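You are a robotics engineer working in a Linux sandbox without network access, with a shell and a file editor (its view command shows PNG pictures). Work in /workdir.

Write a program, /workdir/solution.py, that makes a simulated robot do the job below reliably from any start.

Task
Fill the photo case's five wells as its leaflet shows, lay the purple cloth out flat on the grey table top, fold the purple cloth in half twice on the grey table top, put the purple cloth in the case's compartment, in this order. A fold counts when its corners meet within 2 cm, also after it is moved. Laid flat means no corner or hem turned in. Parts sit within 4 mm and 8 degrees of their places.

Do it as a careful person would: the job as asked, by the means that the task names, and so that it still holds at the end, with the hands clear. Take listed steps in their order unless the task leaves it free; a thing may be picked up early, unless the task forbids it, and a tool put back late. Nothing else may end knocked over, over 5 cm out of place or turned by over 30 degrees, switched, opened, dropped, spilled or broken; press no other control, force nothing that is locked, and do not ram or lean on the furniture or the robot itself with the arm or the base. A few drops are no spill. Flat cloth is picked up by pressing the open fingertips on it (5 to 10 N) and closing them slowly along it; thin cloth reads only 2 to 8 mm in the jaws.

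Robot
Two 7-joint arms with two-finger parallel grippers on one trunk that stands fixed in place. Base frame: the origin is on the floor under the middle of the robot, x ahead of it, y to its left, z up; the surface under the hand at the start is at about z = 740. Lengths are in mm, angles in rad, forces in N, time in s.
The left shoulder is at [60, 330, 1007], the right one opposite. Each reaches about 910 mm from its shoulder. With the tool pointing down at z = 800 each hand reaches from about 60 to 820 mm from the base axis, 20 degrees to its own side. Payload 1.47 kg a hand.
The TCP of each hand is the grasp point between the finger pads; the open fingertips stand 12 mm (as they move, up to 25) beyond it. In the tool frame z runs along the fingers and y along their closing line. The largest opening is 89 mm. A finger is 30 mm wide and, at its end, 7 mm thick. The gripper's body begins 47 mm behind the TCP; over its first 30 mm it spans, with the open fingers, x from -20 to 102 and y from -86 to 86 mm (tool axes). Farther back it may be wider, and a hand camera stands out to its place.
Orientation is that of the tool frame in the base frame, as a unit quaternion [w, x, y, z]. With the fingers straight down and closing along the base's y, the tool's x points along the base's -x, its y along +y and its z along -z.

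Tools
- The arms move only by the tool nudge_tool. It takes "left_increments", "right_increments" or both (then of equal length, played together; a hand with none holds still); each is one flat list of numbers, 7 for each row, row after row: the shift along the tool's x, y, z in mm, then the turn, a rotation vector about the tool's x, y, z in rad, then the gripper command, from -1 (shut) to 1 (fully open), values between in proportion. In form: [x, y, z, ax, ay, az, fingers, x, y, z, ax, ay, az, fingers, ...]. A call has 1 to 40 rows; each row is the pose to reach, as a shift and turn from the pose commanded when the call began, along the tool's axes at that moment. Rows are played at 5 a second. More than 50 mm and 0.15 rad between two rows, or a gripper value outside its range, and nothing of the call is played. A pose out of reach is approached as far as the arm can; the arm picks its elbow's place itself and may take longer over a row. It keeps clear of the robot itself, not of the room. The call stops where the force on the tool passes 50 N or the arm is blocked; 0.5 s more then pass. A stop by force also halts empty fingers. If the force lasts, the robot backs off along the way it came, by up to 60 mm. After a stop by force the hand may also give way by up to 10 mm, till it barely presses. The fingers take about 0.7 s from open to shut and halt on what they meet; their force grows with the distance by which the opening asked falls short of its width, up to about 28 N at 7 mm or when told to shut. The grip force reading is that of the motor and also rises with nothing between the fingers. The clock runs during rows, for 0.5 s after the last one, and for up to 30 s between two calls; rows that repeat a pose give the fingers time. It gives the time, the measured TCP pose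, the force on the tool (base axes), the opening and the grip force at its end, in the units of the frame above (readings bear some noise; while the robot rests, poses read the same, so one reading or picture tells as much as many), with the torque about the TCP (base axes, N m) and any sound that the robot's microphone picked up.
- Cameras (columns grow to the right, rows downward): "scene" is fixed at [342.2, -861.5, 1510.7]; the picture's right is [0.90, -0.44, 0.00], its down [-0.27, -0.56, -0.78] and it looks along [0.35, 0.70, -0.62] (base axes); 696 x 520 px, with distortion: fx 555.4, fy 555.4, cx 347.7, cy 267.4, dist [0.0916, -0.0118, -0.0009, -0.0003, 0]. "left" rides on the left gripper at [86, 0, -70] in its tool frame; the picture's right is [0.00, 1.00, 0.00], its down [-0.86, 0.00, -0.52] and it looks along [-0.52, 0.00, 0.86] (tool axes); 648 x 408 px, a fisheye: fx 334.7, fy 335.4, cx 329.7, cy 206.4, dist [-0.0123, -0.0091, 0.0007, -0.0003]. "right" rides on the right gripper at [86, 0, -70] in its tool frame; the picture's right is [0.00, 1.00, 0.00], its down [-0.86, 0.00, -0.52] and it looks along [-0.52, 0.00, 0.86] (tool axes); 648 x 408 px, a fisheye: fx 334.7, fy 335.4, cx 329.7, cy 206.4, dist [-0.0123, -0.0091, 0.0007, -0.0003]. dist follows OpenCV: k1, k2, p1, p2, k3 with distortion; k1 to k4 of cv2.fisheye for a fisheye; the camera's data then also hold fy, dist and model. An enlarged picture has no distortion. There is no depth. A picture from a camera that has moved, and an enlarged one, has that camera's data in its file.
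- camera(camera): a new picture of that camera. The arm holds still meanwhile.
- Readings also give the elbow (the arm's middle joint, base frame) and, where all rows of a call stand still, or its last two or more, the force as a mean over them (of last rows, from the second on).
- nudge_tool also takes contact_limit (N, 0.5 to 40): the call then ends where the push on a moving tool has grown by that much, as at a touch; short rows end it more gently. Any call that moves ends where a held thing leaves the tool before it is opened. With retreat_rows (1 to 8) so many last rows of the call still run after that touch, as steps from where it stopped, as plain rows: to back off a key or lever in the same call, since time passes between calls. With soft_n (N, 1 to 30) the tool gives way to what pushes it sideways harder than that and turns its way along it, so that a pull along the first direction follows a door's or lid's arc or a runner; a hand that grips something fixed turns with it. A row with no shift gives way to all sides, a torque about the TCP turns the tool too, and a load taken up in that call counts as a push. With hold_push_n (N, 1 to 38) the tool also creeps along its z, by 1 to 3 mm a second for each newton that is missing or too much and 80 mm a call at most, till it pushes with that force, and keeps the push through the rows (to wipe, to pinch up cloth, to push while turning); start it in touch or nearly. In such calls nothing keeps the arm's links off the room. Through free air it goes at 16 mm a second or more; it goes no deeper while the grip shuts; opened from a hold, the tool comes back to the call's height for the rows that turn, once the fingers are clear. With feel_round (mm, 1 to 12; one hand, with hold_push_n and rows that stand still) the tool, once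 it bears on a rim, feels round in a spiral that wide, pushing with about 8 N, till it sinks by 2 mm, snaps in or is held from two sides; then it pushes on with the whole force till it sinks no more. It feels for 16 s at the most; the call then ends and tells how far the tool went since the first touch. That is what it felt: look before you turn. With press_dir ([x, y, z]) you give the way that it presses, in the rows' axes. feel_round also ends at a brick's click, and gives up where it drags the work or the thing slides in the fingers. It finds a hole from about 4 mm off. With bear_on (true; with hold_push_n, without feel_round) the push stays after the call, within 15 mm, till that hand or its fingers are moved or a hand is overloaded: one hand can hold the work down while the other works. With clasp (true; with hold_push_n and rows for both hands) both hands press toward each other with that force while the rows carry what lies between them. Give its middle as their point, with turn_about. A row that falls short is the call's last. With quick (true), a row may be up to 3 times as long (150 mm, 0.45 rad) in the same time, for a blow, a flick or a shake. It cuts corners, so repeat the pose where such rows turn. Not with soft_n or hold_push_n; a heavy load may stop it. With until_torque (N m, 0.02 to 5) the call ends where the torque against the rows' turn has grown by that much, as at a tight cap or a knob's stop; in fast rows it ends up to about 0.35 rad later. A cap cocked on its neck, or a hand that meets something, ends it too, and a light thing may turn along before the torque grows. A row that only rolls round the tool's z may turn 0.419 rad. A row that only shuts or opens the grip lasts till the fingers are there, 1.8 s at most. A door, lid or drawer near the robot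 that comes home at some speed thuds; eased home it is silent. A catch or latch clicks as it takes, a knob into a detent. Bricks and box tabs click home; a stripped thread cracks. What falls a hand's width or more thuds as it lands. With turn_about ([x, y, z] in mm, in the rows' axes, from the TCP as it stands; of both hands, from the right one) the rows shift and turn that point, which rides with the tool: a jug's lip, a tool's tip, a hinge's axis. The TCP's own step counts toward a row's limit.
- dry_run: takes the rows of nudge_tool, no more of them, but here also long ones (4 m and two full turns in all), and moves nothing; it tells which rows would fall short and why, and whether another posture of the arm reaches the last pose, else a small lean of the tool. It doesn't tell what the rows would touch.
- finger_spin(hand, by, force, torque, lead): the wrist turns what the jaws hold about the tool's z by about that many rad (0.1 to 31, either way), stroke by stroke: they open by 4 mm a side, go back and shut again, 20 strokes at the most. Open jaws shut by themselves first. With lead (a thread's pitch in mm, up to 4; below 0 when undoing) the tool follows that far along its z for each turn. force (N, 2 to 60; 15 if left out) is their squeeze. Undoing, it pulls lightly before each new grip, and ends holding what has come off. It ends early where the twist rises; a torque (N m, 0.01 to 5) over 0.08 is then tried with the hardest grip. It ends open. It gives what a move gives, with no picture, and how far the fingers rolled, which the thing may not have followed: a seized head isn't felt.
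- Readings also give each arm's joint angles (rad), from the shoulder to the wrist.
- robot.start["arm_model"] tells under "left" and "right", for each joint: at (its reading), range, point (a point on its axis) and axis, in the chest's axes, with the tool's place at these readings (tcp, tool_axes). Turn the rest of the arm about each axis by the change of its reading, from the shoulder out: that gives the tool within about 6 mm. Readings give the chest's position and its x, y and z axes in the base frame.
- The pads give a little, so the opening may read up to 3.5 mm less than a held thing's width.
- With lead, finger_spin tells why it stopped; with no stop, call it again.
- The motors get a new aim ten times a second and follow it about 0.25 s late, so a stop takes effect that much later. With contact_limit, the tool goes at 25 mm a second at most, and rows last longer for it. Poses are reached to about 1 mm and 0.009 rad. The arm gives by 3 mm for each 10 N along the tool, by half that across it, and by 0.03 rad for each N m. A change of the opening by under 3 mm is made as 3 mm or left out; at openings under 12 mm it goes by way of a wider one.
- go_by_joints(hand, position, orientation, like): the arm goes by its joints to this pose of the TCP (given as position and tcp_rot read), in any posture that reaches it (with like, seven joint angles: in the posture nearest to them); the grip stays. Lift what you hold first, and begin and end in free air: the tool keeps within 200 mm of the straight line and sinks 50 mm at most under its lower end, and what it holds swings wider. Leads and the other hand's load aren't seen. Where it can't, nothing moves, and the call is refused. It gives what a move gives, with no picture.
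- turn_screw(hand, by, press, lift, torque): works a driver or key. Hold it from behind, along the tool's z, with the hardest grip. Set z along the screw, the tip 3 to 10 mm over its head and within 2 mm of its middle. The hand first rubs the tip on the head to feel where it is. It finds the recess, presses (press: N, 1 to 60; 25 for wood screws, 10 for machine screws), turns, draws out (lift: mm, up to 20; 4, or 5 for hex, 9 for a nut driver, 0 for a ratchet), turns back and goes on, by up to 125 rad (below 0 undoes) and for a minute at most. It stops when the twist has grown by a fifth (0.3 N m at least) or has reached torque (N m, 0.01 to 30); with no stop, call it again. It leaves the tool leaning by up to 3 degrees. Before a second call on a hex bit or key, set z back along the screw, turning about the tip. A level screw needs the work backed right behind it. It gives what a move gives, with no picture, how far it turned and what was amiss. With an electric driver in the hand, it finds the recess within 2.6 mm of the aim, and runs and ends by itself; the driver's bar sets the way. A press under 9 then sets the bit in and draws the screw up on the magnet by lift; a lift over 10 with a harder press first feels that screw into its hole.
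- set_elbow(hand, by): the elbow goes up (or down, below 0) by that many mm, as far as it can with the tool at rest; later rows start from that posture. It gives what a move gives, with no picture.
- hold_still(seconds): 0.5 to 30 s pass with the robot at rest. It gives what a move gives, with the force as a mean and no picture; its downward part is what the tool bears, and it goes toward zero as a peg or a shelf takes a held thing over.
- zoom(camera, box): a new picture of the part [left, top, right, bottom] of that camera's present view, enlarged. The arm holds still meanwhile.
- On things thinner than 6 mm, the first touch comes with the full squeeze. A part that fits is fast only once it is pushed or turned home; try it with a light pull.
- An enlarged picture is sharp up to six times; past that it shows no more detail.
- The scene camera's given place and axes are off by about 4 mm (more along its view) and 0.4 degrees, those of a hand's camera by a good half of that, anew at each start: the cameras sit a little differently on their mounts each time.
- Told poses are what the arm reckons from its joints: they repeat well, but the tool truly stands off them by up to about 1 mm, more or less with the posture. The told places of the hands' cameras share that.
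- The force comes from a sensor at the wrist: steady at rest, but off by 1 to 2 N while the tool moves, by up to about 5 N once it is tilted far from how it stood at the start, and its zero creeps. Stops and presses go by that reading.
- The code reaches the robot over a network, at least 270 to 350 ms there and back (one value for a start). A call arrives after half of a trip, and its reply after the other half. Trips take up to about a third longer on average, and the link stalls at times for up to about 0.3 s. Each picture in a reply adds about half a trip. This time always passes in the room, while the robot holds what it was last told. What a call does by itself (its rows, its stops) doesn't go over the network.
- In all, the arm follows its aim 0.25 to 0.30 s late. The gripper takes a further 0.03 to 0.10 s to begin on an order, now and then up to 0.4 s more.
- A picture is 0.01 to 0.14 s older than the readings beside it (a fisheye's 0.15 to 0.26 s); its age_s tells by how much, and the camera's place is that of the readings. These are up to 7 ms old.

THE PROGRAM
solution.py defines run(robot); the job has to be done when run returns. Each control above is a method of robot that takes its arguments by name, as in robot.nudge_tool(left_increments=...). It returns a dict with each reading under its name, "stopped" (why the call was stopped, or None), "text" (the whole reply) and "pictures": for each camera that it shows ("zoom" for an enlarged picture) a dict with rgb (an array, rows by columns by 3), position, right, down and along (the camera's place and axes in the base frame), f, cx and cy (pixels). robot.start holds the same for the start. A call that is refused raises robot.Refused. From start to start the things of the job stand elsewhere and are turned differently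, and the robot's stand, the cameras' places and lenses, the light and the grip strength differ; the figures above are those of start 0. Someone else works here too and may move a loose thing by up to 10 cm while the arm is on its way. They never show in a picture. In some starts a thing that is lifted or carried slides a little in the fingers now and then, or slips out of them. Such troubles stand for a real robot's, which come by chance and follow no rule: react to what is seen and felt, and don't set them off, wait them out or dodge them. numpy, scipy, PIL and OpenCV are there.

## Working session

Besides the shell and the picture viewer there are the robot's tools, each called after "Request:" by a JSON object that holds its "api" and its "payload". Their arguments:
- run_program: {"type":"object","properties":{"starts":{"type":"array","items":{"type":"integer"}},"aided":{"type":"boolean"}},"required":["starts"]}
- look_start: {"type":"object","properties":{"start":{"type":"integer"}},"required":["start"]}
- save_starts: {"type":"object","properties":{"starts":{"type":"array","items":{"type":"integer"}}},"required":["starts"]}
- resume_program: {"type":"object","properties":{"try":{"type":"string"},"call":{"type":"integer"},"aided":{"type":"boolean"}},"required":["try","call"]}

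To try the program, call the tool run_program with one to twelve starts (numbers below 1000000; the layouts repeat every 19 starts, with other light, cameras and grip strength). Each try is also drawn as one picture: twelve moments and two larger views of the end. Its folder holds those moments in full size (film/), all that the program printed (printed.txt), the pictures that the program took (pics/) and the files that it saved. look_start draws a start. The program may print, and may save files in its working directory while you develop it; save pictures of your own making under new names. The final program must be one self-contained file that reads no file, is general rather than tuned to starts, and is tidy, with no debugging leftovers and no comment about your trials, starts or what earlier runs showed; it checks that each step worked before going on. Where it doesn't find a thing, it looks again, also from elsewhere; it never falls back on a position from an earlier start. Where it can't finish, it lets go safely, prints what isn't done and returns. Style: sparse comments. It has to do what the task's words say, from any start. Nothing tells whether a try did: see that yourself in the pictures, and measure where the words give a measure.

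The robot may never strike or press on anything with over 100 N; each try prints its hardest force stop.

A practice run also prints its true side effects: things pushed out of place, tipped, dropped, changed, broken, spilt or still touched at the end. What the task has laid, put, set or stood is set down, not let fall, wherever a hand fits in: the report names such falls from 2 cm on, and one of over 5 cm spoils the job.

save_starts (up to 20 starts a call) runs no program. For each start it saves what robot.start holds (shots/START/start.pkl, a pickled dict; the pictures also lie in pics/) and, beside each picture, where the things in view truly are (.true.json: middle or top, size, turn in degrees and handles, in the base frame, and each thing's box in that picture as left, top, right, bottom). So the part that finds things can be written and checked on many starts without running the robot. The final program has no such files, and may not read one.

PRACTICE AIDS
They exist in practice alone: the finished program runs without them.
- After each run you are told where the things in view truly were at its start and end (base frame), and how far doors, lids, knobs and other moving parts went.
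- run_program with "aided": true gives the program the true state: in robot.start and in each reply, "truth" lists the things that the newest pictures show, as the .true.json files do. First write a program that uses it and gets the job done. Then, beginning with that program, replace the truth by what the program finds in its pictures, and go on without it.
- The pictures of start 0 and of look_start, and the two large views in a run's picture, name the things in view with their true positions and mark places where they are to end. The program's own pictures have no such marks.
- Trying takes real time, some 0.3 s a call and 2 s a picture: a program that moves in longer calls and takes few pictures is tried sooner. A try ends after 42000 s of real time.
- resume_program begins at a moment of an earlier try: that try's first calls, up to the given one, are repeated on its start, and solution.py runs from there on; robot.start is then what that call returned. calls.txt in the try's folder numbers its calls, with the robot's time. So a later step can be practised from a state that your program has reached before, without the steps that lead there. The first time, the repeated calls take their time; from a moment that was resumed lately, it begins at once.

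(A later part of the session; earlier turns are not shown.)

```bash
cd /workdir && cat src/clothplan.py src/clothsee.py src/main.py
```

```text
# ---------------------------------------------------------------- planning the cloth's ways

LEANS = np.array([(0, 90), *product((10, 20, 32, 45, 58), range(0, 360, 30))])
LEAN_AXES = np.array([turn(at(heading(way), 0), angle) @ tool_axes(0) for angle, way in LEANS])
BOTH_TIPS_LEVEL = (LEANS[:, 1] % 180 == 90) & (LEANS[:, 0] < 40)
HOVER = 70.0


def excess(value, scale):
    return (np.maximum(value, 0) / scale) ** 2


class Grasp:
    """One pinch, or two side by side, by which the cloth is drawn along the heading `ahead`."""

    def __init__(self, ahead, opening, hands, spots, flips, slant=0):
        self.ahead, self.opening, self.hands, self.flips = ahead, opening, hands, flips
        self.start = [(tip, closing + flip, slant * np.sign(flip)) for (tip, closing), flip in zip(spots, flips)]
        tips = np.array([tip[:2] for tip, _ in spots])
        self.middle, self.span = tips.mean(0), norm(tips[0] - tips[-1])
        self.sides = tuple(np.sign((tips - self.middle) @ heading(ahead + 90)))

    def frame(self, middle, ahead, height, span=0, slant=0):
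        """Each hand's fingertip point, yaw and roll; with a slant the wrist leads and the fingertips trail."""
        return [(at(middle + side * span / 2 * heading(ahead + 90), TABLE_Z + height), ahead + flip, slant * np.sign(flip))
                for side, flip in zip(self.sides, self.flips)]


class Sheet:
    """Cloth that hangs by `hang` from pinches `span` apart and is laid by drawing it over the table, or up over its `brink`."""

    def __init__(self, span, hang, run_up, end_height, slant=0, brink=None):
        self.span, self.hang, self.run_up, self.end_height, self.slant, self.brink = span, hang, run_up, end_height, slant, brink
        self.run, self.top, self.width = hang + run_up, hang + 18, max(span + 42, 170)

    def scraped(self, goal):
        return self.brink is not None and goal == 0

    def carry(self, grasp, middle, ahead, end, goal, span):
        swing, last = wrap(goal - ahead), np.array([self.brink + 70, end[1]]) if self.scraped(goal) else end - self.run * heading(goal)
        steps = np.linspace(0, 1, int(abs(swing) / 25) + 2)[1:]
        return [grasp.frame(middle + s * (last - middle), ahead + s * swing, self.top, span) for s in steps]

    def lay(self, grasp, end, goal):
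        """The table's edge, or else a shallow glide, sweeps the lower hem backward instead of tucking it under."""
        if self.scraped(goal):
            first = [(end[0] - self.brink + 32, height, 4, 0) for height in (self.top, self.hang - 110)]
        else:
            first = [(self.run - 8, self.hang + 8, 4, 0), (self.hang - 15, self.hang - 18, 4, 0.3)]
        return [grasp.frame(end - back * heading(goal), goal, height, self.span - slack, share * self.slant)
                for back, height, slack, share in (*first, (36, 36, 1, 1), (0, self.end_height, 0, 1))]


class Planner:
    def __init__(self, robot, room):
        self.robot, self.room = robot, room
        self.resting = {hand: Posture(hand, hand.rest()[0], tool_axes(180)).balls for hand in robot.hands}

    def grasps(self, ahead, opening, spots, slant=0):
        """Every way to give the spots (place, closing direction) to the hands."""
        spots = [(at(xy, self.room.ground(xy) + (7.5 if slant else 0)), closing) for xy, closing in spots]
        if max(self.room.table.gap(tip) for tip, _ in spots) > -8:
            return []
        return [Grasp(ahead, opening, hands, spots, flips, slant) for hands in permutations(self.robot.hands, len(spots))
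                for flips in product((90, -90), repeat=len(spots))]

    def leans(self, hand, tip, yaw, roll, opening, before):
        """The cheapest postures that put the fingertips there and follow on from the one before."""
        rots = turn(UP, yaw) @ turn([1, 0, 0], roll) @ LEAN_AXES
        positions = tip + 14 * np.abs(rots[:, 2:, 0]) * UP - tip_length(opening) * rots[..., 2]
        stack = Posture(hand, positions, rots)
        good, costs = stack.ease > 0, excess(LEANS[:, 0], 65) + excess(0.15 - stack.ease, 0.4)
        if tip[2] < TABLE_Z + 30:
            good &= hand.reaches(positions + HOVER * UP, rots) & (BOTH_TIPS_LEVEL | bool(before and roll))
            costs += LEANS[:, 0] / 40
        if before:
            good &= np.abs(stack.roll - before.roll) < 2.2
            costs += 2 * (1 - rots[..., 2] @ before.rot[:, 2])
        for k in sorted(np.flatnonzero(good), key=costs.__getitem__)[:24]:
            widths = (opening,) if before or roll else (opening, opening / 2, 0)
            if all(self.room.clearance(hand, positions[k] + 6 * UP, rots[k], width) > 4 for width in widths):
                yield costs[k], Posture(hand, positions[k], rots[k])

    def crossed(self, grasp, frame):
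        first, second = (tip[:2] for tip, *_ in frame)
        return unit(first - second) @ left_of(unit(first + second)) * np.sign(grasp.hands[0].shoulder[1]) < -0.6

    def apart(self, grasp, pair):
        """Whether the arms stay clear of each other in those postures and, near the table, on the way up from them."""
        if len(pair) == 1:
            return all(ball_gap(pair[0][1].balls, balls) > 30 for hand, balls in self.resting.items() if hand not in grasp.hands)
        for rise in (0, HOVER) if pair[0][1].position[2] < TABLE_Z + 60 else (0,):
            arms = [Posture(hand, posture.position + rise * UP, posture.rot).balls for hand, (_, posture) in zip(grasp.hands, pair)]
            if ball_gap(*arms) < 4:
                return False
        return True

    def steer(self, grasp, frames, holding=False):
        """The cost of passing the frames and each hand's poses on the way, or None."""
        total, route = 0.0, {hand: [] for hand in grasp.hands}
        postures = [Posture(hand, hand.pos, hand.rot) if holding else None for hand in grasp.hands]
        for frame in frames:
            if len(frame) == 2 and self.crossed(grasp, frame):
                return None
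            for breadth in (1, 16):
                choices = [list(islice(self.leans(hand, *aim, 10 if aim[2] else 30 if before else grasp.opening, before), breadth))
                           for hand, aim, before in zip(grasp.hands, frame, postures)]
                ranked = sorted(product(*choices), key=lambda pair: sum(cost for cost, _ in pair))
                best = next((pair for pair in ranked if self.apart(grasp, pair)), None)
                if best:
                    break
            else:
                return None
            total, postures = total + sum(cost for cost, _ in best), [posture for _, posture in best]
            for hand, posture in zip(grasp.hands, postures):
                route[hand].append((posture.position, posture.rot, None))
        return total, route

    def sites(self, sheet, grasp, lure):
        """For each heading, the best places for the pinches to end: (cost, middle, heading)."""
        room, found = self.room, []
        grid = lattice((230, -250), (860, 480), 5)[:, ::3].reshape(-1, 2)
        for goal in range(0, 360, 15):
            ahead, across = heading(goal), heading(goal + 90)
            if sum(side * across @ unit(hand.shoulder[:2]) for hand, side in zip(grasp.hands, grasp.sides)) < -0.8:
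                continue
            lying, swept = (Box((16 - back) / 2 * ahead, goal, back + 16, sheet.width)
                            for back in (sheet.hang + 16, sheet.run))
            ends = grid[room.table.gap(grid[:, None] + lying.corners()).max(1) < 12]
            spare = [np.min([thing.gap(ends[:, None] + box.outline(4)).min(1) for thing in room.furniture()]
                            + [box.gap(np.vstack([room.case.corners(), room.case.centre]) - ends[:, None]).min(1)], axis=0) for box in (lying, swept)]
            costs = (excess(room.table.gap(ends[:, None] + lying.corners()).max(1) + 22, 18)
                     + excess(32 - spare[0], 22) + excess(8 - spare[0], 4) + excess(15 - spare[1], 30)
                     + lure(ends + lying.centre, goal))
            if sheet.scraped(goal):
                starts, near = ends * [0, 1] + [sheet.brink - 32, 0], 170
                costs += excess(ends[:, 0] - sheet.brink - sheet.run, 100)
            else:
                starts, near = ends - sheet.run * ahead, 255
                costs += excess(room.table.gap(starts) + 20, 70)
            for hand, side in zip(grasp.hands, grasp.sides):
                for middles, low, high, scale in ((ends, 255, 680, 70), (starts, near, 700 - 0.3 * sheet.top, 140)):
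                    distance = np.linalg.norm(middles + side * sheet.span / 2 * across - hand.shoulder[:2], axis=1)
                    costs += excess(distance - high, scale) + excess(low - distance, 40)
            for _ in range(2 if len(ends) else 0):
                best = costs.argmin()
                found.append((costs[best], ends[best], goal))
                costs[np.linalg.norm(ends - ends[best], axis=1) < 45] = np.inf
        return [site for site in found if site[0] < 40]

    def best_way(self, grasps, sheet, lure, frames, holding=False):
        """Of the grasps (cost, grasp) and all sites, the cheapest that the arms can do: (grasp, end, heading, route)."""
        sites, ranked = {}, []
        for cost, grasp in grasps:
            first = (0,) if holding else self.steer(grasp, [grasp.start])
            if first:
                key = frozenset(zip(grasp.hands, grasp.sides))
                if key not in sites:
                    sites[key] = self.sites(sheet, grasp, lure)
                ranked += [(cost + first[0] + price + excess(abs(wrap(goal - grasp.ahead)), 90), grasp, end, goal)
                           for price, end, goal in sites[key]]
        best, solved = (np.inf, None), 0
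        for cost, grasp, end, goal in sorted(ranked, key=lambda way: way[0])[:200]:
            if cost > best[0] or solved > 14:
                break
            steered = self.steer(grasp, frames(grasp, end, goal), holding)
            if steered:
                best, solved = min(best, (cost + steered[0], (grasp, end, goal, steered[1])), key=lambda way: way[0]), solved + 1
        if best[1]:  # dev
            say("  way", best[0], [(h.side[0], t.round().tolist()[:2], round(y)) for h, (t, y, _) in zip(best[1][0].hands, best[1][0].start)], round(best[1][0].ahead), "->", best[1][1], best[1][2], [[round(angle_between(p[1][:, 2], -UP)) for p in r] for r in best[1][3].values()])
        return best[1]


# ---------------------------------------------------------------- seeing the cloth

CLOTH_SIDE = 340.0


def fit_line(points):
    middle = points.mean(0)
    return middle, np.linalg.svd(points - middle, full_matrices=False)[2][0]


def crossing(first, second):
    steps = np.linalg.lstsq(np.array([first[1], -second[1]]).T, second[0] - first[0], rcond=None)[0]
    return first[0] + steps[0] * first[1]


class Tip:
    """A bend in the cloth's outline, outward or as a notch; `flaw` is near 0 for a crisp corner."""

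    def __init__(self, outline, index, notch):
        self.index, self.notch = index, notch
        around = np.take(outline, np.arange(index - 35, index + 36), axis=0, mode="wrap")
        lines = fit_line(around[:26]), fit_line(around[-26:])
        self.sides = [line[1] * np.sign(line[1] @ (line[0] - outline[index])) for line in lines]
        self.angle = angle_between(*self.sides)
        self.xy = around[27 + np.argmin(around[27:44] @ sum(self.sides))]
        self.inside = around[35] + 22 * unit(around.mean(0) - around[35])
        self.blunt = min(norm(crossing(*lines) - self.xy), 40.0)
        self.corner = crossing(*lines) if self.blunt < 12 else self.xy
        self.flaw = min(max(self.blunt - 4, 0) / 10 + max(abs(self.angle - 90) - 6, 0) / 15 + 4 * notch, 4)


class Silhouette:
    """The cloth as seen from above, on the plane at height z; its outline runs counter-clockwise in 2 mm steps."""

    def __init__(self, view, middle, z):
        grid = lattice(middle - 340, middle + 340, 1)
        self.view, self.low, self.z = view, grid[0, 0], z
        purple = np.uint8(likeness(view.tone(at(grid, z)), "sheen") > 0.7)
        self.mask = np.uint8(ndimage.binary_fill_holes(largest_blob(cv2.morphologyEx(purple, cv2.MORPH_CLOSE, disc(3)))))
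        self.share = self.mask.sum() / CLOTH_SIDE ** 2
        if self.share < 0.03:
            return
        self.centre = grid[self.mask > 0].mean(0)
        self.depths = cv2.distanceTransform(self.mask, cv2.DIST_L2, 5) - cv2.distanceTransform(1 - self.mask, cv2.DIST_L2, 5)
        contour = max(cv2.findContours(self.mask, cv2.RETR_EXTERNAL, cv2.CHAIN_APPROX_NONE)[0], key=len)
        contour = ndimage.gaussian_filter1d(contour[:, 0] + self.low, 1.0, axis=0, mode="wrap")
        length = np.r_[0, np.cumsum(np.linalg.norm(np.diff(contour, axis=0), axis=1))]
        self.outline = np.stack([np.interp(np.arange(length[-1], 0, -2.0), length, column) for column in contour.T], -1)
        bend = self.bends(20)
        self.tips = [Tip(self.outline, i, sign < 0) for sign in (1, -1)
                     for i in np.flatnonzero((sign * bend == ndimage.maximum_filter1d(sign * bend, 41, mode="wrap")) & (sign * bend > 35))]

    def bends(self, steps):
        """The degrees by which the outline turns left at each of its points, between chords of that many steps."""
        back, ahead = self.outline - np.roll(self.outline, steps, 0), np.roll(self.outline, -steps, 0) - self.outline
        return np.degrees(np.arctan2(dot(left_of(back.T).T, ahead), dot(back, ahead)))

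    def between(self, first, second):
        return np.arange(first.index, first.index + (second.index - first.index) % len(self.outline)) % len(self.outline)

    def roughness(self, xy):
        """How much the shading varies on the cloth round that point: near 0 on a smooth sheet, 1 or more on a bunch."""
        grid = lattice(xy - 28, xy + 28, 1)
        slope = ndimage.gaussian_gradient_magnitude(np.nan_to_num(self.view.tone(at(grid, self.z))[..., 2]), 1.2)
        inside = self.depth(grid) > 5
        return 4 * ramp(slope[inside], 0.008, 0.048).sum() / (inside.sum() + 1)

    def depth(self, points):
        """How far inside the outline the points lie."""
        column, row = np.moveaxis(np.clip(np.round(np.asarray(points)[..., :2] - self.low).astype(int), 0, 679), -1, 0)
        return self.depths[row, column]

    def bulge(self, first, second):
        """How far the outline strays from the straight line on its way from one tip to the other."""
        arc = self.outline[self.between(first, second)]
        return np.abs((first.corner - arc) @ left_of(unit(second.corner - first.corner))).max()

    @cached_property
    def edges(self):
        """Start and end of the four straight sides that fit the outline, counter-clockwise."""
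        corners = cv2.boxPoints(cv2.minAreaRect(np.float32(self.outline))).astype(float)
        for _ in range(2):
            marks = np.linspace(corners, np.roll(corners, -1, 0), 31, axis=1)[:, 3:-3]
            lines = [fit_line(side) for side in self.outline[np.linalg.norm(marks[:, :, None] - self.outline, axis=3).argmin(2)]]
            corners = np.array([crossing(lines[k - 1], lines[k]) for k in range(4)])
        return np.stack([corners, np.roll(corners, -1, 0)], 1)

    def is_oblong(self, short, long, waves, blunt):
        """Whether the sides' lengths lie in these ranges, with the outline and the corners that near to them."""
        lengths = np.sort([length_of(edge) for edge in self.edges])
        depths = self.depth(np.linspace(self.edges[:, 0], self.edges[:, 1], 31))
        say("  oblong", lengths, np.abs(depths[4:-4]).max(), depths.max(), depths.min())
        return (short[0] < lengths[0] and lengths[1] < short[1] and long[0] < lengths[2] and lengths[3] < long[1]
                and max(depths.max(), -depths[4:-4].min()) < waves and depths.min() > -blunt)

    def inside(self, edge, inset, share=0.5):
        """The point that far in from an edge, at that share of its length."""
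        along, foot = unit(edge[1] - edge[0]), edge[0] + share * (edge[1] - edge[0])
        return foot + (inset - self.depth(foot + np.outer(range(-25, 26, 5), along)).mean()) * left_of(along)

    def edge_facing(self, ahead):
        return min(self.edges, key=lambda edge: abs(wrap(facing(edge) - ahead)))

    def matches(self, view, xy):
        """Whether the picture still shows this outline round that point."""
        grid = lattice(xy[:2] - 130, xy[:2] + 130, 3)
        tone, depth = view.tone(at(grid, self.z)), self.depth(grid)
        telling = np.isfinite(tone[..., 0]) & (np.abs(depth) > 8) & (np.abs(depth) < 22)
        wrong = ((likeness(tone, "purple") > 0.5) != (depth > 0)) & telling
        say("  match", wrong.sum(), telling.sum())
        return wrong.sum() <= 0.1 * telling.sum()


def clings(view, hand):
    """Whether cloth hides a good part of a finger pad."""
    pads = [hand.pos + skin([block + [[2], [-2]]], 4) @ hand.rot.T for block in finger_blocks(hand.width)[::4]]
    return any((likeness(view.tone(pad), "purple") > 0.7).mean() > 0.3 for pad in pads)


def length_of(edge):
    return norm(edge[1] - edge[0])


def facing(edge):
    return bearing(edge[1] - edge[0]) - 90


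# ---------------------------------------------------------------- the job

STEPS = ["fill the wells", "lay the cloth flat", "fold the cloth", "fold the cloth again", "put the cloth in the compartment"]
CLOTH_TRIES = 4


class Job:
    def __init__(self, api):
        self.robot = Robot(api)
        self.room = Room(self.robot)
        self.packer, self.folder = Packer(self.robot, self.room), Folder(self.robot, self.room)
        self.done = 0

    def uncover_wells(self):
        robot, room = self.robot, self.room
        for yaw in (-70, -110, -70, -200, -290):
            robot.follow({robot.left: [robot.left.rest()]})
            if room.measure_wells(yaw):
                return
            if room.heap.gap(room.foam().outline()).min() < 0:
                self.folder.draw_out(self.folder.survey())
            robot.rearrange({})
            room.survey()
        raise GiveUp("the wells were not found")

    def lay_flat(self, shape):
        folder = self.folder
        if not folder.is_flat(shape):
            shape = folder.flatten(shape)
        if not self.robot.left.mount.any():
            shape = folder.calibrate(shape)
        if folder.square_up(shape):
            shape = folder.survey()
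        return shape if folder.is_flat(shape) else folder.flatten(shape)

    def fold_and_stow(self, shape):
        """Go on from the flat cloth for as long as each step is seen to have worked, or to have changed nothing."""
        folder = self.folder
        looks = {2: folder.is_flat, 3: folder.is_strip, 4: folder.is_packet, 5: folder.is_stowed}
        self.done = 2
        for _ in range(8):
            say("PHASE", STEPS[self.done])
            if not (folder.stow(shape) if self.done == 4 else folder.fold(shape, self.done == 2)):
                break
            shape = folder.survey(TABLE_Z + 4.5 * self.done - 4)
            if looks[self.done + 1](shape):
                self.done += 1
            elif not looks[self.done](shape):
                break
            if self.done == len(STEPS):
                return shape
        self.done = 1
        return shape

    def work(self):
        robot, packer, folder = self.robot, self.packer, self.folder
        self.room.survey()
        self.uncover_wells()
        packer.fill(KINDS)
        self.done = 1
        say("PHASE", STEPS[self.done])
        packer.make_room()
        shape = self.fold_and_stow(self.lay_flat(folder.survey()))
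        for _ in range(CLOTH_TRIES - 1):
            if self.done < len(STEPS):
                say("PHASE again")
                shape = self.fold_and_stow(self.lay_flat(shape))
        if self.done < len(STEPS):
            raise GiveUp("the cloth would not fold neatly")
        say("PHASE check")
        robot.rearrange({})
        packer.fill(packer.unseated(KINDS))

    def withdraw(self):
        """Set down whatever is still held and take the hands clear."""
        robot = self.robot
        if any(map(holds_cloth, robot.hands)):
            self.folder.put_down()
        for hand in robot.hands:
            if hand.width > hand.opening + 3:
                robot.move(hand, at(hand.pos, TABLE_Z + 25), speed=25, contact_limit=3)
                robot.grip([hand], hand.width + 14, rows=3)
                robot.move(hand, hand.pos + 100 * UP, speed=120)
        robot.rearrange({})


def run(robot):
    robot = Spy(robot)  # dev
    job = Job(robot)
    try:
        job.work()
        print("Done: the wells are filled and the cloth lies folded in the compartment.")
    except (GiveUp, robot.Refused) as trouble:
        print(f"Stopped: {trouble}. Not done: {', '.join(STEPS[job.done:] or STEPS[:1])}.")
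        say("STOPPED", trouble)
    except Exception:  # dev
        say(__import__("traceback").format_exc())
    with suppress(GiveUp, robot.Refused):
        job.withdraw()
    say("END", job.done, Spy.me.state["t"])
```

```bash
cd /workdir && cat src/base.py src/motion.py
```

```text
from contextlib import suppress
from functools import cache, cached_property
from itertools import islice, permutations, product

import cv2
import numpy as np
from scipy import ndimage
from scipy.interpolate import BPoly
from scipy.spatial import ConvexHull
from scipy.spatial.transform import Rotation

TABLE_Z = 740.0
UP = np.array([0.0, 0.0, 1.0])
MAX_OPENING = 89.0
CAMERA_IN_TOOL = np.array([86.0, 0.0, -70.0])
CAMERA_PITCH = 31.1
GRIPPER_BODY = np.array([[[-24, -52, -90], [24, 52, -47]], [[-58, -20, -123], [-24, 20, -85]],
                         [[-37, -52, -160], [37, 52, -90]], [[-45, -55, -270], [45, 55, -160]],
                         [[74, -14, -101], [110, 14, -68]]], float)


class GiveUp(Exception):
    """A step cannot be finished."""


# ---------------------------------------------------------------- geometry

def norm(v):
    return float(np.linalg.norm(v))


def unit(v):
    v = np.asarray(v, float)
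    return v / np.maximum(np.linalg.norm(v, axis=-1, keepdims=True), 1e-9)


def dot(a, b):
    return (a * b).sum(-1)


def ramp(value, zero, one):
    return np.clip((value - zero) / (one - zero), 0, 1)


def at(xy, z):
    xy = np.asarray(xy, float)[..., :2]
    return np.concatenate([xy, np.broadcast_to(z, xy.shape[:-1])[..., None]], -1)


def heading(degrees):
    a = np.radians(degrees)
    return np.stack([np.cos(a), np.sin(a)], -1)


def bearing(v):
    return float(np.degrees(np.arctan2(v[1], v[0])))


def wrap(degrees):
    return (degrees + 180.0) % 360.0 - 180.0


def left_of(v):
    return np.array([-v[1], v[0]])


def turn(axis, degrees):
    return Rotation.from_rotvec(unit(axis) * np.radians(degrees)).as_matrix()


def angle_between(a, b):
    return float(np.degrees(np.arccos(np.clip(unit(a) @ unit(b), -1, 1))))


def lattice(low, high, step):
    """Points of a grid, x along its columns."""
    return np.dstack(np.meshgrid(np.arange(low[0], high[0], step), np.arange(low[1], high[1], step))).astype(float)


def tool_axes(yaw, pitch=0.0, roll=0.0):
    """Fingers down, the camera facing `yaw`; pitch swings the fingertips toward that heading."""
    return turn(UP, yaw) @ np.diag([-1.0, 1.0, -1.0]) @ turn([0, 1, 0], -pitch) @ turn([0, 0, 1], roll)


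def tip_length(opening):
    """How far the fingertips stand beyond the TCP; the linkage pushes them out as it shuts."""
    return np.sqrt(55.0 ** 2 - (opening / 2 - 8) ** 2) - 29.5


def upper_side(rot):
    """The way from the lower finger to the upper one; nil if they stand about level."""
    return np.sign(rot[2, 1]) * (abs(rot[2, 1]) > 0.25) * rot[:, 1]


def finger_blocks(opening):
    """Pads and links as (low corner, high corner) in the tool's axes."""
    blocks = np.array([[[-15.5, 0, -41], [15.5, 7, 0]], [[-8, 7, -41], [8, 14, -12]],
                       [[-15, 0, -65], [15, 21, -41]], [[-8, 15, -100], [8, 50, -60]]]) + [0, opening / 2, tip_length(opening)]
    return [*blocks, *np.sort(blocks * [1, -1, 1], axis=1)]


def skin(blocks, step):
    """Points over the faces of blocks."""
    points = []
    for low, high in blocks:
        grid = np.stack(np.meshgrid(*[np.linspace(a, b, int(np.ceil((b - a) / step)) + 1) for a, b in zip(low, high)]), -1)
        points.append(grid[((grid == low) | (grid == high)).any(-1)])
    return np.vstack(points)


@cache
def gripper_points(opening):
    return np.vstack([skin(finger_blocks(opening), 11), skin(GRIPPER_BODY, 24)])


class Prism:
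    """The convex hull of some points on the table, up to a height."""

    def __init__(self, points, top):
        self.sides, self.top = ConvexHull(points).equations, top

    def gap(self, points):
        return (np.asarray(points, float)[..., :2] @ self.sides[:, :2].T + self.sides[:, 2]).max(-1)

    def distance(self, points):
        side, above = self.gap(points), points[..., 2] - self.top
        return np.hypot(np.maximum(side, 0), np.maximum(above, 0)) + np.minimum(np.maximum(side, above), 0)


class Box(Prism):
    """An upright box standing on the table; `yaw` is the heading of its length."""

    def __init__(self, centre, yaw, length, width, top=TABLE_Z):
        self.centre, self.yaw, self.top = np.array(centre[:2], float), yaw, top
        self.half = np.array([length, width]) / 2
        self.axes = np.array([heading(yaw), heading(yaw + 90)])

    def point(self, local):
        return self.centre + np.asarray(local, float) @ self.axes

    def local(self, points):
        return (np.asarray(points, float)[..., :2] - self.centre) @ self.axes.T

    def corners(self):
        return self.point(self.half * [[1, 1], [-1, 1], [-1, -1], [1, -1]])

    def outline(self, per_side=16):
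        corners, steps = self.corners(), np.arange(per_side)[:, None, None] / per_side
        return (corners + steps * (np.roll(corners, -1, 0) - corners)).reshape(-1, 2)

    def gap(self, points):
        """Distance from the footprint, negative inside it."""
        over = np.abs(self.local(points)) - self.half
        return np.linalg.norm(np.maximum(over, 0), axis=-1) + np.minimum(over.max(-1), 0)


# ---------------------------------------------------------------- cameras

class View:
    """A picture with its camera model."""

    def __init__(self, picture, tool=None, mount=None, cast=(0, 0, 0)):
        self.rgb = np.ascontiguousarray(picture["rgb"], np.uint8)
        self.size = np.array(self.rgb.shape[1::-1])
        self.cast = cast
        self.told_origin = np.array(picture["position"], float)
        axes = np.array([picture["right"], picture["down"], picture["along"]], float).T
        u, _, vt = np.linalg.svd(axes)
        self.told_axes = u @ vt
        self.focal = np.array([picture["f"], picture.get("fy", picture["f"])], float)
        self.centre = np.array([picture["cx"], picture["cy"]], float)
        self.model = picture.get("model")
        self.dist = np.array(picture.get("dist", np.zeros(5)), float)
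        self.tool = tool
        self.remount(mount)

    def remount(self, mount):
        self.origin, self.axes = self.told_origin, self.told_axes
        if mount is not None and self.tool is not None:
            tool_rot = self.tool[1]
            self.origin = self.told_origin + tool_rot @ mount[:3]
            self.axes = Rotation.from_rotvec(tool_rot @ mount[3:] / 1000).as_matrix() @ self.told_axes

    @cached_property
    def raw_tone(self):
        red, green, blue = cv2.split(np.log((cv2.GaussianBlur(self.rgb.astype(np.float32), (0, 0), 0.8) + 8) / 160))
        tone = cv2.merge([red - green, green - blue, (red + green + blue) / 3])
        for block in [*finger_blocks(self.tool[2]), GRIPPER_BODY[0]] if self.tool else []:
            points = self.tool[0] + skin([block + [[-1], [1]]], 15) @ self.tool[1].T
            hull = cv2.convexHull(np.int32(np.clip(self.project(points), -9999, 9999)))
            cv2.fillConvexPoly(tone, hull, (np.nan,) * 3)
        return tone

    def tone_at(self, pixels):
        """Logs of red over green, green over blue and brightness; NaN outside the picture and on the gripper."""
        flat = np.asarray(pixels, np.float32).reshape(-1, 2)
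        rows = np.zeros((len(flat) // 1024 + 1, 1024, 2), np.float32)
        rows.reshape(-1, 2)[:len(flat)] = np.clip(flat, -9, 9999)
        tone = cv2.remap(self.raw_tone, rows, None, cv2.INTER_LINEAR, borderValue=(np.nan,) * 3)
        return tone.reshape(-1, 3)[:len(flat)].reshape(np.shape(pixels)[:-1] + (3,)) - np.float32(self.cast)

    def tone(self, points):
        return self.tone_at(self.project(points))

    def _spread(self, theta):
        k, t2 = self.dist, theta * theta
        return 1 + t2 * (k[0] + t2 * (k[1] + t2 * (k[2] + t2 * k[3])))

    def _distort(self, xy):
        k1, k2, p1, p2, k3 = self.dist
        x, y = xy[..., 0], xy[..., 1]
        r2 = np.minimum(x * x + y * y, 1.5)
        gain = 1 + r2 * (k1 + r2 * (k2 + r2 * k3))
        return np.stack([x * gain + 2 * p1 * x * y + p2 * (r2 + 2 * x * x),
                         y * gain + p1 * (r2 + 2 * y * y) + 2 * p2 * x * y], -1)

    def project(self, points):
        local = (np.asarray(points, float) - self.origin) @ self.axes
        if self.model == "fisheye":
            radius = np.maximum(np.hypot(local[..., 0], local[..., 1]), 1e-9)
            theta = np.minimum(np.arctan2(radius, local[..., 2]), 1.6)
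            xy = local[..., :2] * (theta * self._spread(theta) / radius)[..., None]
        else:
            xy = local[..., :2] / np.maximum(local[..., 2:], 1e-3)
            if self.model is not None:
                xy = self._distort(xy)
        return xy * self.focal + self.centre

    def rays(self, pixels):
        seen = (np.asarray(pixels, float) - self.centre) / self.focal
        if self.model == "fisheye":
            radius = np.maximum(np.linalg.norm(seen, axis=-1, keepdims=True), 1e-9)
            theta = radius
            for _ in range(8):
                theta = radius / self._spread(theta)
            local = np.concatenate([seen / radius * np.sin(theta), np.cos(theta)], -1)
        else:
            xy = seen
            if self.model is not None:
                for _ in range(8):
                    xy = xy + seen - self._distort(xy)
            local = np.concatenate([xy, np.ones_like(xy[..., :1])], -1)
        world = local @ self.axes.T
        return world / np.linalg.norm(world, axis=-1, keepdims=True)

    def on_plane(self, pixels, z):
        ray = self.rays(pixels)
        return self.origin + ray * (z - self.origin[2]) / np.minimum(ray[..., 2:], -1e-3)


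def largest_blob(mask):
    labels, count = ndimage.label(mask)
    return labels == 1 + np.argmax(np.bincount(labels.ravel())[1:]) if count else mask > 0


def disc(radius):
    return cv2.getStructuringElement(cv2.MORPH_ELLIPSE, (2 * radius + 1, 2 * radius + 1))


# ---------------------------------------------------------------- motion

UPPER_ARM, FOREARM, WRIST = (52.5, 293.0), (77.5, 342.5), (76.0, 246.0)
TOOL_BALLS = np.array([[0, 0, 5, 18], [0, 35, -55, 30], [0, -35, -55, 30], [0, 25, -120, 42], [0, -25, -120, 42], [-35, 0, -104, 22],
                       [92, 0, -85, 24], [55, 0, -95, 22], [0, 0, -180, 55], [0, 0, -240, 55]], float)


class Posture:
    """An arm with its elbow straight up, for one pose of the tool or a stack of them."""

    def __init__(self, hand, position, rot):
        self.shoulder, self.position, self.rot = hand.shoulder, np.asarray(position, float), rot
        upper, fore, along = np.hypot(*UPPER_ARM), np.hypot(*FOREARM), rot[..., 2]
        back = self.position - WRIST[1] * along - hand.shoulder
        hinge = unit(np.cross(UP, back))
        for _ in range(6):
            self.wrist = back + WRIST[0] * unit(np.cross(hinge, along))
            out, length = unit(at(self.wrist, 0)), np.linalg.norm(self.wrist, axis=-1)
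            slope = np.arccos(self.wrist[..., 2] / length)
            lift, drop = (np.arccos(np.clip((a * a + length ** 2 - b * b) / (2 * a * length), -1, 1))
                          for a, b in ((upper, fore), (fore, upper)))
            tilt = slope + drop + np.arctan2(*FOREARM)
            self.forearm = at(out * np.sin(tilt)[..., None], np.cos(tilt))
            before, hinge = hinge, unit(np.cross(self.forearm, along))
        self.elbow = upper * at(out * np.sin(slope - lift)[..., None], np.cos(slope - lift))
        level, lean = np.cross(UP, out), slope - lift - np.arctan2(*UPPER_ARM)
        twist = np.arctan2(dot(np.cross(level, hinge), self.forearm), dot(level, hinge))
        bend = np.arccos(np.clip(dot(self.forearm, along), -1, 1))
        self.roll = np.arctan2(-dot(hinge, rot[..., 0]), -dot(hinge, rot[..., 1]))
        self.joints = np.stack([hand.sense * np.arctan2(out[..., 1], out[..., 0]), lean, 0 * lean, tilt - lean,
                                hand.sense * twist, bend, hand.sense * self.roll], -1)
        # Radians to spare before a joint's end or a singularity.
        self.ease = np.min([2.9 - np.abs(self.roll), bend - 0.2, 2.45 - bend, 1.9 - np.abs(twist),
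                            tilt - lean - 0.75, 3.12 - tilt + lean, 100 * dot(before, hinge) - 99], axis=0)

    @cached_property
    def balls(self):
        """Rows of centre and radius that cover the arm: the gripper first, the upper arm last."""
        arm = [(self.wrist - reach * self.forearm, 60) for reach in range(0, 301, 60)]
        arm += [(self.elbow * share, 75) for share in (1, 0.66, 0.33, 0)]
        return np.vstack([np.c_[self.position + TOOL_BALLS[:, :3] @ self.rot.T, TOOL_BALLS[:, 3]],
                          [np.r_[self.shoulder + centre, radius] for centre, radius in arm]])


def ball_gap(first, second):
    return float((np.linalg.norm(first[:, None, :3] - second[:, :3], axis=2) - first[:, 3:] - second[:, 3]).min())


class Hand:
    def __init__(self, side, start):
        self.side = side
        model = start["arm_model"][side]
        self.shoulder, self.sense = np.add(model["point"][0], start["chest position"]), np.sign(model["axis"][0][2])
        self.mount, self.cast = np.zeros(6), np.zeros(3)
        self.lens = start["pictures"][side]
        self.read(start)
        self.opening = self.width

    def read(self, reply):
        w, x, y, z = reply[self.side + "_tcp_rot"]
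        self.rot = Rotation.from_quat([x, y, z, w]).as_matrix()
        self.pos = np.array(reply[self.side + "_position"], float)
        self.force = np.array(reply[self.side + "_ft_force"], float)
        self.width = float(reply[self.side + "_width"])
        self.elbow = np.array(reply[self.side + "_elbow"], float) - self.shoulder
        self.joints = np.array(reply[self.side + "_joint angles"], float)
        self.roll = self.sense * self.joints[6]

    def reaches(self, position, rot, spare=0.0):
        return Posture(self, position, rot).ease > spare

    def viewpoint(self):
        """The camera as it stands now, for aiming; it holds no present picture."""
        axes = self.rot @ turn([0, 1, 0], -CAMERA_PITCH)
        return View(dict(self.lens, position=self.pos + self.rot @ CAMERA_IN_TOOL,
                         right=axes[:, 1], down=-axes[:, 0], along=axes[:, 2]))

    def view(self, picture):
        return View(picture, (self.pos, self.rot, self.width), self.mount, self.cast)

    def yaw(self):
        return bearing(self.rot[:, 1]) - 90

    def twist(self, pose=None):
        """The yaw of a pose or of the present one, counted from the arm's own bearing and kept off the wrist's stop."""
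        position, rot, *_ = pose or (self.pos, self.rot)
        return np.clip((bearing(rot[:, 1]) - 90 - bearing(position - self.shoulder)) % 360, 60, 300)

    def fingertips(self):
        return self.pos + tip_length(20) * self.rot[:, 2]

    def rest(self, pose=None):
        return self.shoulder + [310, 100 * np.sign(self.shoulder[1]), 25], tool_axes(self.twist(pose)), None

    def vantage(self, target, distance, yaw, pitch=0, off=22):
        """A pose near that yaw in which the camera sees the target, `off` degrees from the fingers' line."""
        axis = at(left_of(self.shoulder - target), 0)
        ways = product((0, 15, -15, 30, -30, 45), range(-180, 180, 20))
        for lean, swerve in sorted(ways, key=lambda way: 3 * abs(way[0]) + abs(way[1])):
            rot = turn(axis, lean) @ tool_axes(yaw + swerve, pitch)
            posture = Posture(self, target - rot @ (CAMERA_IN_TOOL + distance * turn([0, 1, 0], -off)[:, 2]), rot)
            if posture.ease > 0 and norm(posture.wrist[:2]) > 190:
                return posture.position, rot
        raise GiveUp(f"the {self.side} hand cannot get a view of {np.round(target)}")

    def turn_between(self, roll_now, rot_from, position, rot_to):
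        """Split a turn into a swing of the tool's z and the roll that stays off the wrist's stop."""
        axis = np.cross(rot_from[:, 2], rot_to[:, 2])
        swing = unit(axis) * np.arctan2(norm(axis), rot_from[:, 2] @ rot_to[:, 2])
        swung = Rotation.from_rotvec(swing).as_matrix() @ rot_from
        roll = np.arctan2(rot_to[:, 0] @ swung[:, 1], rot_to[:, 0] @ swung[:, 0])
        if abs(roll) > 0.15:
            roll += 2 * np.pi * np.round((Posture(self, position, rot_to).roll - roll_now - roll) / (2 * np.pi))
        return swing, roll, roll_now + roll


class Robot:
    """Moves and pictures in the base frame."""

    def __init__(self, api):
        self.api = api
        self.left, self.right = self.hands = Hand("left", api.start), Hand("right", api.start)

    def note(self, reply):
        self.left.read(reply)
        self.right.read(reply)
        return reply

    def play(self, tracks, **options):
        """Play rows of (position, axes, opening) per hand; False if a call was cut short."""
        count = len(next(iter(tracks.values())))
        first = 0
        while first < count:
            rows, last = {hand: [] for hand in tracks}, first
            while last < min(count, first + 40):
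                steps = {hand: np.r_[hand.rot.T @ (track[last][0] - hand.pos),
                                     Rotation.from_matrix(hand.rot.T @ track[last][1]).as_rotvec(),
                                     np.clip(2 * track[last][2] / MAX_OPENING - 1, -1, 1)]
                         for hand, track in tracks.items()}
                if max(norm(step[3:6]) for step in steps.values()) > 2.9:
                    break
                for hand, step in steps.items():
                    rows[hand] += np.round(step, 5).tolist()
                    hand.opening = tracks[hand][last][2]
                last += 1
            reply = self.note(self.api.nudge_tool(**{hand.side + "_increments": rows[hand] for hand in rows}, **options))
            if reply["stopped"] or any(norm(hand.pos - track[last - 1][0]) > 16 for hand, track in tracks.items()):
                return False
            first = last
        return True

    def rows(self, paths, speed=240.0, spin=0.72):
        """Rows that take hands together through waypoints (position, axes, opening); None keeps a value."""
        tracks = {hand: [] for hand in paths}
        state = {hand: (hand.pos, hand.rot, hand.opening, hand.roll) for hand in paths}
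        for index in range(len(next(iter(paths.values())))):
            legs, count = {}, 1
            for hand, path in paths.items():
                pos, rot, opening, wrist = state[hand]
                goal = [old if new is None else new for old, new in zip(state[hand], path[index])]
                shift = np.asarray(goal[0], float) - pos
                swing, roll, wrist = hand.turn_between(wrist, rot, pos + shift, goal[1])
                legs[hand] = (pos, shift, rot, swing, roll, opening, goal[2] - opening)
                state[hand] = (pos + shift, goal[1], goal[2], wrist)
                count = max(count, int(np.ceil(5 * max(norm(shift) / speed, np.hypot(norm(swing), roll) / spin))))
            for hand, (pos, shift, rot, swing, roll, opening, spread) in legs.items():
                for s in np.arange(1, count + 1) / count:
                    axes = Rotation.from_rotvec(swing * s).as_matrix() @ rot @ turn(UP, np.degrees(roll * s))
                    tracks[hand].append((pos + shift * s, axes, opening + spread * s))
        return tracks

    def follow(self, paths, speed=240.0, settle=1, **options):
        return self.play({hand: track + track[-1:] * settle for hand, track in self.rows(paths, speed).items()}, **options)

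    def rearrange(self, goals, again=True):
        """Take hands to their goals and an idle one to rest, in the order that keeps the arms apart."""
        def nearest(paths):
            balls = [[Posture(hand, *row[:2]).balls for row in track] for hand, track in self.rows(paths).items()]
            return round(min(30, *map(ball_gap, *balls)) / 3)

        stay, goals = (None, None, None), {hand: goals.get(hand) or hand.rest() for hand in self.hands}
        orders = [{hand: [goals[hand]] for hand in self.hands}]
        orders += [{first: [goals[first], stay], second: [stay, goals[second]]} for first, second in (self.hands, self.hands[::-1])]
        orders += [{hand: [hand.rest(), hand.rest(goals[hand]), *path] for hand, path in order.items()} for order in orders]
        if self.follow(max(orders, key=nearest)):
            return True
        say("  REARRANGE FAILED")
        for hand in 2 * self.hands:
            if again and norm(hand.pos - hand.rest()[0]) > 20:
                self.move(hand, at(hand.pos, max(hand.pos[2], TABLE_Z + 180)))
                self.swing_to(hand, *hand.rest()[:2])
        return again and self.rearrange(goals, False)

    def move(self, hand, position=None, rot=None, opening=None, **options):
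        return self.follow({hand: [(position, rot, opening)]}, **options)

    def travel(self, hand, position, rot, opening=None, floor=TABLE_Z + 130):
        """Go there by way of a height at which the hand clears what is on the table."""
        path = [(at(hand.pos, floor), None, None)] if hand.pos[2] < floor - 1 else []
        if position[2] < floor:
            path.append((at(position, floor), rot, opening))
        return self.follow({hand: path + [(position, rot, opening)]})

    def swing_to(self, hand, position, rot):
        """Go by the joints to that pose with the elbow up, if there is a way."""
        x, y, z, w = Rotation.from_matrix(rot).as_quat()
        with suppress(self.api.Refused):
            self.note(self.api.go_by_joints(hand=hand.side, position=position.tolist(), orientation=[w, x, y, z],
                                            like=Posture(hand, position, rot).joints.tolist()))

    def untangle(self, hand):
        """In free air, bring an elbow that has drifted round back to the top."""
        upright = Posture(hand, hand.pos, hand.rot)
        with suppress(self.api.Refused):
            if norm(hand.elbow - upright.elbow) > 80:
                self.note(self.api.set_elbow(hand=hand.side, by=float(max(upright.elbow[2] - hand.elbow[2], 10))))
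        if norm(hand.elbow - upright.elbow) > 110 or abs(hand.joints[2]) > 1.0:
            self.swing_to(hand, upright.position, upright.rot)

    def grip(self, hands, opening, rows=1, settle=1, **options):
        """Open or shut; of jaws held aslant the lower finger stays in its place."""
        tracks = {}
        for hand in hands:
            widths = np.interp(range(1, rows + settle + 1), (0, rows), (hand.opening, opening))
            tracks[hand] = [(hand.pos + upper_side(hand.rot) * (max(width, 4) - max(hand.opening, 4)) / 2, hand.rot, width)
                            for width in widths]
        return self.play(tracks, **options)

    def look(self, hand, bare=False):
        """A wide picture; unless bare, the gripper is masked in it."""
        picture = self.api.camera(camera=hand.side)["pictures"][hand.side]
        return View(picture, cast=hand.cast) if bare else hand.view(picture)

    def zoom(self, hand, centre, radius):
        """An enlarged picture of the ball of that radius round `centre`."""
        aim = hand.viewpoint()
        pixels, size = aim.project(centre + radius * heading(np.arange(0, 360, 45)) @ aim.axes[:, :2].T), aim.size
        low = np.clip(pixels.min(0), 0, size - 40)
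        box = np.r_[low, np.clip(pixels.max(0), low + 39, size - 1)]
        picture = self.api.zoom(camera=hand.side, box=np.round(box).tolist())["pictures"]["zoom"]
        return hand.view(picture)
```

```bash
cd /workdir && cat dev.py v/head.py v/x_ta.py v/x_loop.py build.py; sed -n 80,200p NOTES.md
```

```text
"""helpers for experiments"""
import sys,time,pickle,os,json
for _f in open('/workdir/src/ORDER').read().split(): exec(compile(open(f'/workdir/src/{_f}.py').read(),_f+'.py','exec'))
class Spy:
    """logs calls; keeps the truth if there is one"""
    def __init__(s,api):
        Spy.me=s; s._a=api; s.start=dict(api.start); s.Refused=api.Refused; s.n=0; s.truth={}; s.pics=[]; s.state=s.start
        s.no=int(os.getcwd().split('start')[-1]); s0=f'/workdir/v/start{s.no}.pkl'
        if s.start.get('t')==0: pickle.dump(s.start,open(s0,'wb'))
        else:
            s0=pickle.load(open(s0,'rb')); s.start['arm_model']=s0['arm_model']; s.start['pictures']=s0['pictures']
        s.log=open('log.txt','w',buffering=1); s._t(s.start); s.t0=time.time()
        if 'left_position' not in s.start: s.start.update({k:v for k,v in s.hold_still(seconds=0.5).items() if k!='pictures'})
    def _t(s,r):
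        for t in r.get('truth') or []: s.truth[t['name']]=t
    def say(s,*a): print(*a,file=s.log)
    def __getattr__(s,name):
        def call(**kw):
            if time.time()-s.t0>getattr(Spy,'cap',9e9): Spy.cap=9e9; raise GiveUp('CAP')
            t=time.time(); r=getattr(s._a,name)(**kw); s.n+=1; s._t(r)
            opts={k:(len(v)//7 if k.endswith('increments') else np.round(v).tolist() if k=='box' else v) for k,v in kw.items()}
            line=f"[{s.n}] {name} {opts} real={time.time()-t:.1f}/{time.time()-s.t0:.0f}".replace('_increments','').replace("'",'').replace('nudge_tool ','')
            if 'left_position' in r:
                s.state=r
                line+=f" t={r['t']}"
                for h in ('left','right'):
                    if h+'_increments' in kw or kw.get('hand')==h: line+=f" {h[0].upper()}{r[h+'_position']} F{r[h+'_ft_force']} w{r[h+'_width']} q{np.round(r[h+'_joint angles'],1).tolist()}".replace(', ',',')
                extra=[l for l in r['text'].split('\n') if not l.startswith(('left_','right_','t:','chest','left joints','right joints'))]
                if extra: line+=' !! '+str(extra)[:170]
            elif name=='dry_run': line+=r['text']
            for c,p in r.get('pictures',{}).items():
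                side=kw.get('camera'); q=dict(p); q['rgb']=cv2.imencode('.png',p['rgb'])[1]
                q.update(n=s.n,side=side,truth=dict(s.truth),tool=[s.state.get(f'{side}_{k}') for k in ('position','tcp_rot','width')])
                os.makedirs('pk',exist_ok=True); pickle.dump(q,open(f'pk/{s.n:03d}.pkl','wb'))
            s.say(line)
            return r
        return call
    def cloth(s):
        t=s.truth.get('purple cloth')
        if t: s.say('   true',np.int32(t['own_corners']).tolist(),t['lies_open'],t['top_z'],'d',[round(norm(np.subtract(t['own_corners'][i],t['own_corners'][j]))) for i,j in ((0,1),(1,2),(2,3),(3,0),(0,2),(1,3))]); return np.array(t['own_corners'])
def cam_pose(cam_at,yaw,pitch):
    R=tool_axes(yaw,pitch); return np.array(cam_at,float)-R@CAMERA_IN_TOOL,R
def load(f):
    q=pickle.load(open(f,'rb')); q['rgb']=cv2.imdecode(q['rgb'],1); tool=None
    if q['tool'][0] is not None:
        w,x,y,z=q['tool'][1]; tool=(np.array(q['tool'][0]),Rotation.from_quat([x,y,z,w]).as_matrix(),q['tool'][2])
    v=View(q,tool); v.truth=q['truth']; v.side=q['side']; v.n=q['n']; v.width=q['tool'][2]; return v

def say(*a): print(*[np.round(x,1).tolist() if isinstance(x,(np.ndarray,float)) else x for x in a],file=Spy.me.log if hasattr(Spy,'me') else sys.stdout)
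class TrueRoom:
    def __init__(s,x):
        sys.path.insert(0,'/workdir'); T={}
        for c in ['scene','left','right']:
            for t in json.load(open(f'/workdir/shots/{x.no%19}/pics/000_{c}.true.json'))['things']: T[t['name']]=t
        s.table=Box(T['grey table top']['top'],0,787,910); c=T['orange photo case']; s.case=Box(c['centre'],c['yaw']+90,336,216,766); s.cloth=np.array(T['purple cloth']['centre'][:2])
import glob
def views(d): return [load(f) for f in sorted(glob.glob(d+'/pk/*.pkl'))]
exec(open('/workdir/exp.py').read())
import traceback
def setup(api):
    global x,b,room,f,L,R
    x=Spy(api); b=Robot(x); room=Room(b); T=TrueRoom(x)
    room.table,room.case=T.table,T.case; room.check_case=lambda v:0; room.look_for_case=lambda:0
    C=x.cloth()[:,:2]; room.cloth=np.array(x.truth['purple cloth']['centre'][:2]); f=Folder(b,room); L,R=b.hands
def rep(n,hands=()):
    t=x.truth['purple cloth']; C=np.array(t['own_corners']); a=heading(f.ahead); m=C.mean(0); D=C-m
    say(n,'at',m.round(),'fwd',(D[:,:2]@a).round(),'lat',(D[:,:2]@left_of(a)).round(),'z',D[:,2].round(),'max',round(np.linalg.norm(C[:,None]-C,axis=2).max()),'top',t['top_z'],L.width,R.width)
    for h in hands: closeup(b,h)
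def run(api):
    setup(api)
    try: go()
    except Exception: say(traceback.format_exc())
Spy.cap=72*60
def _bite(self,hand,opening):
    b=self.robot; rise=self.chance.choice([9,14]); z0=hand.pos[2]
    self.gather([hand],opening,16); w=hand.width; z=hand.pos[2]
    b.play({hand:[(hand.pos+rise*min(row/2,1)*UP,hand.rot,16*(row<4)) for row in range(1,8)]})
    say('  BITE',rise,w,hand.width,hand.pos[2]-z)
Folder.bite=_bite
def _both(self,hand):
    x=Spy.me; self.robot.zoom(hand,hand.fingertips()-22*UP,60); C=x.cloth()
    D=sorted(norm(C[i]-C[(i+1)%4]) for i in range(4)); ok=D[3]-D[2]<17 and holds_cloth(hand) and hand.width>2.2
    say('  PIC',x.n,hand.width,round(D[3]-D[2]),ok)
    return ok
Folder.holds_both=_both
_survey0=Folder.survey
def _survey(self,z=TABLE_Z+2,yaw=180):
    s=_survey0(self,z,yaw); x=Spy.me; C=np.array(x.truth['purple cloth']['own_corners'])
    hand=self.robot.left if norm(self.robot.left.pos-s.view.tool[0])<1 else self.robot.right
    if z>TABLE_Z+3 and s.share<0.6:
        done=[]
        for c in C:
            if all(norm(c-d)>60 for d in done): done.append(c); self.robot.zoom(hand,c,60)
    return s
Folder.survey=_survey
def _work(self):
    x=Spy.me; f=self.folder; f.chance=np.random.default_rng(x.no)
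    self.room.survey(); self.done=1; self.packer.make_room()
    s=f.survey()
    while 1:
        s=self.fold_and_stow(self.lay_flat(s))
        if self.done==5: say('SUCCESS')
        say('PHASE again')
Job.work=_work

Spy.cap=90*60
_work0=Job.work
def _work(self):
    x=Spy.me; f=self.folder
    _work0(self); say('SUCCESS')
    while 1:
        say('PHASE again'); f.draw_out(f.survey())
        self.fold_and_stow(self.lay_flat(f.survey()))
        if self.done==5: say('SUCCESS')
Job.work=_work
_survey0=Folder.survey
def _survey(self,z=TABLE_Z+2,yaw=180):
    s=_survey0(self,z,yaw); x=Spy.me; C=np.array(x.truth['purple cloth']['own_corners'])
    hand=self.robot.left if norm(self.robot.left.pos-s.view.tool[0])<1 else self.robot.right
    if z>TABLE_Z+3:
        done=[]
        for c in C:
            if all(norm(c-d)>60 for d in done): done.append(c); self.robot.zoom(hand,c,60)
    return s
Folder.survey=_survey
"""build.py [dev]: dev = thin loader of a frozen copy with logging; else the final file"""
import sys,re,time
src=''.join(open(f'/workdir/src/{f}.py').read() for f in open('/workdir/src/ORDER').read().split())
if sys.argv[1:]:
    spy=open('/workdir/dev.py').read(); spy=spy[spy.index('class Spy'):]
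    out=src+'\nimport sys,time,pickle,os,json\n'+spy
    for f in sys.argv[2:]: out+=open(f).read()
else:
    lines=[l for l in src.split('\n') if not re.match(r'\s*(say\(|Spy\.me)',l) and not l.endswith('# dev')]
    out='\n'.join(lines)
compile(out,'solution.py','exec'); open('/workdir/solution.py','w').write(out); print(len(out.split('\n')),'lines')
```

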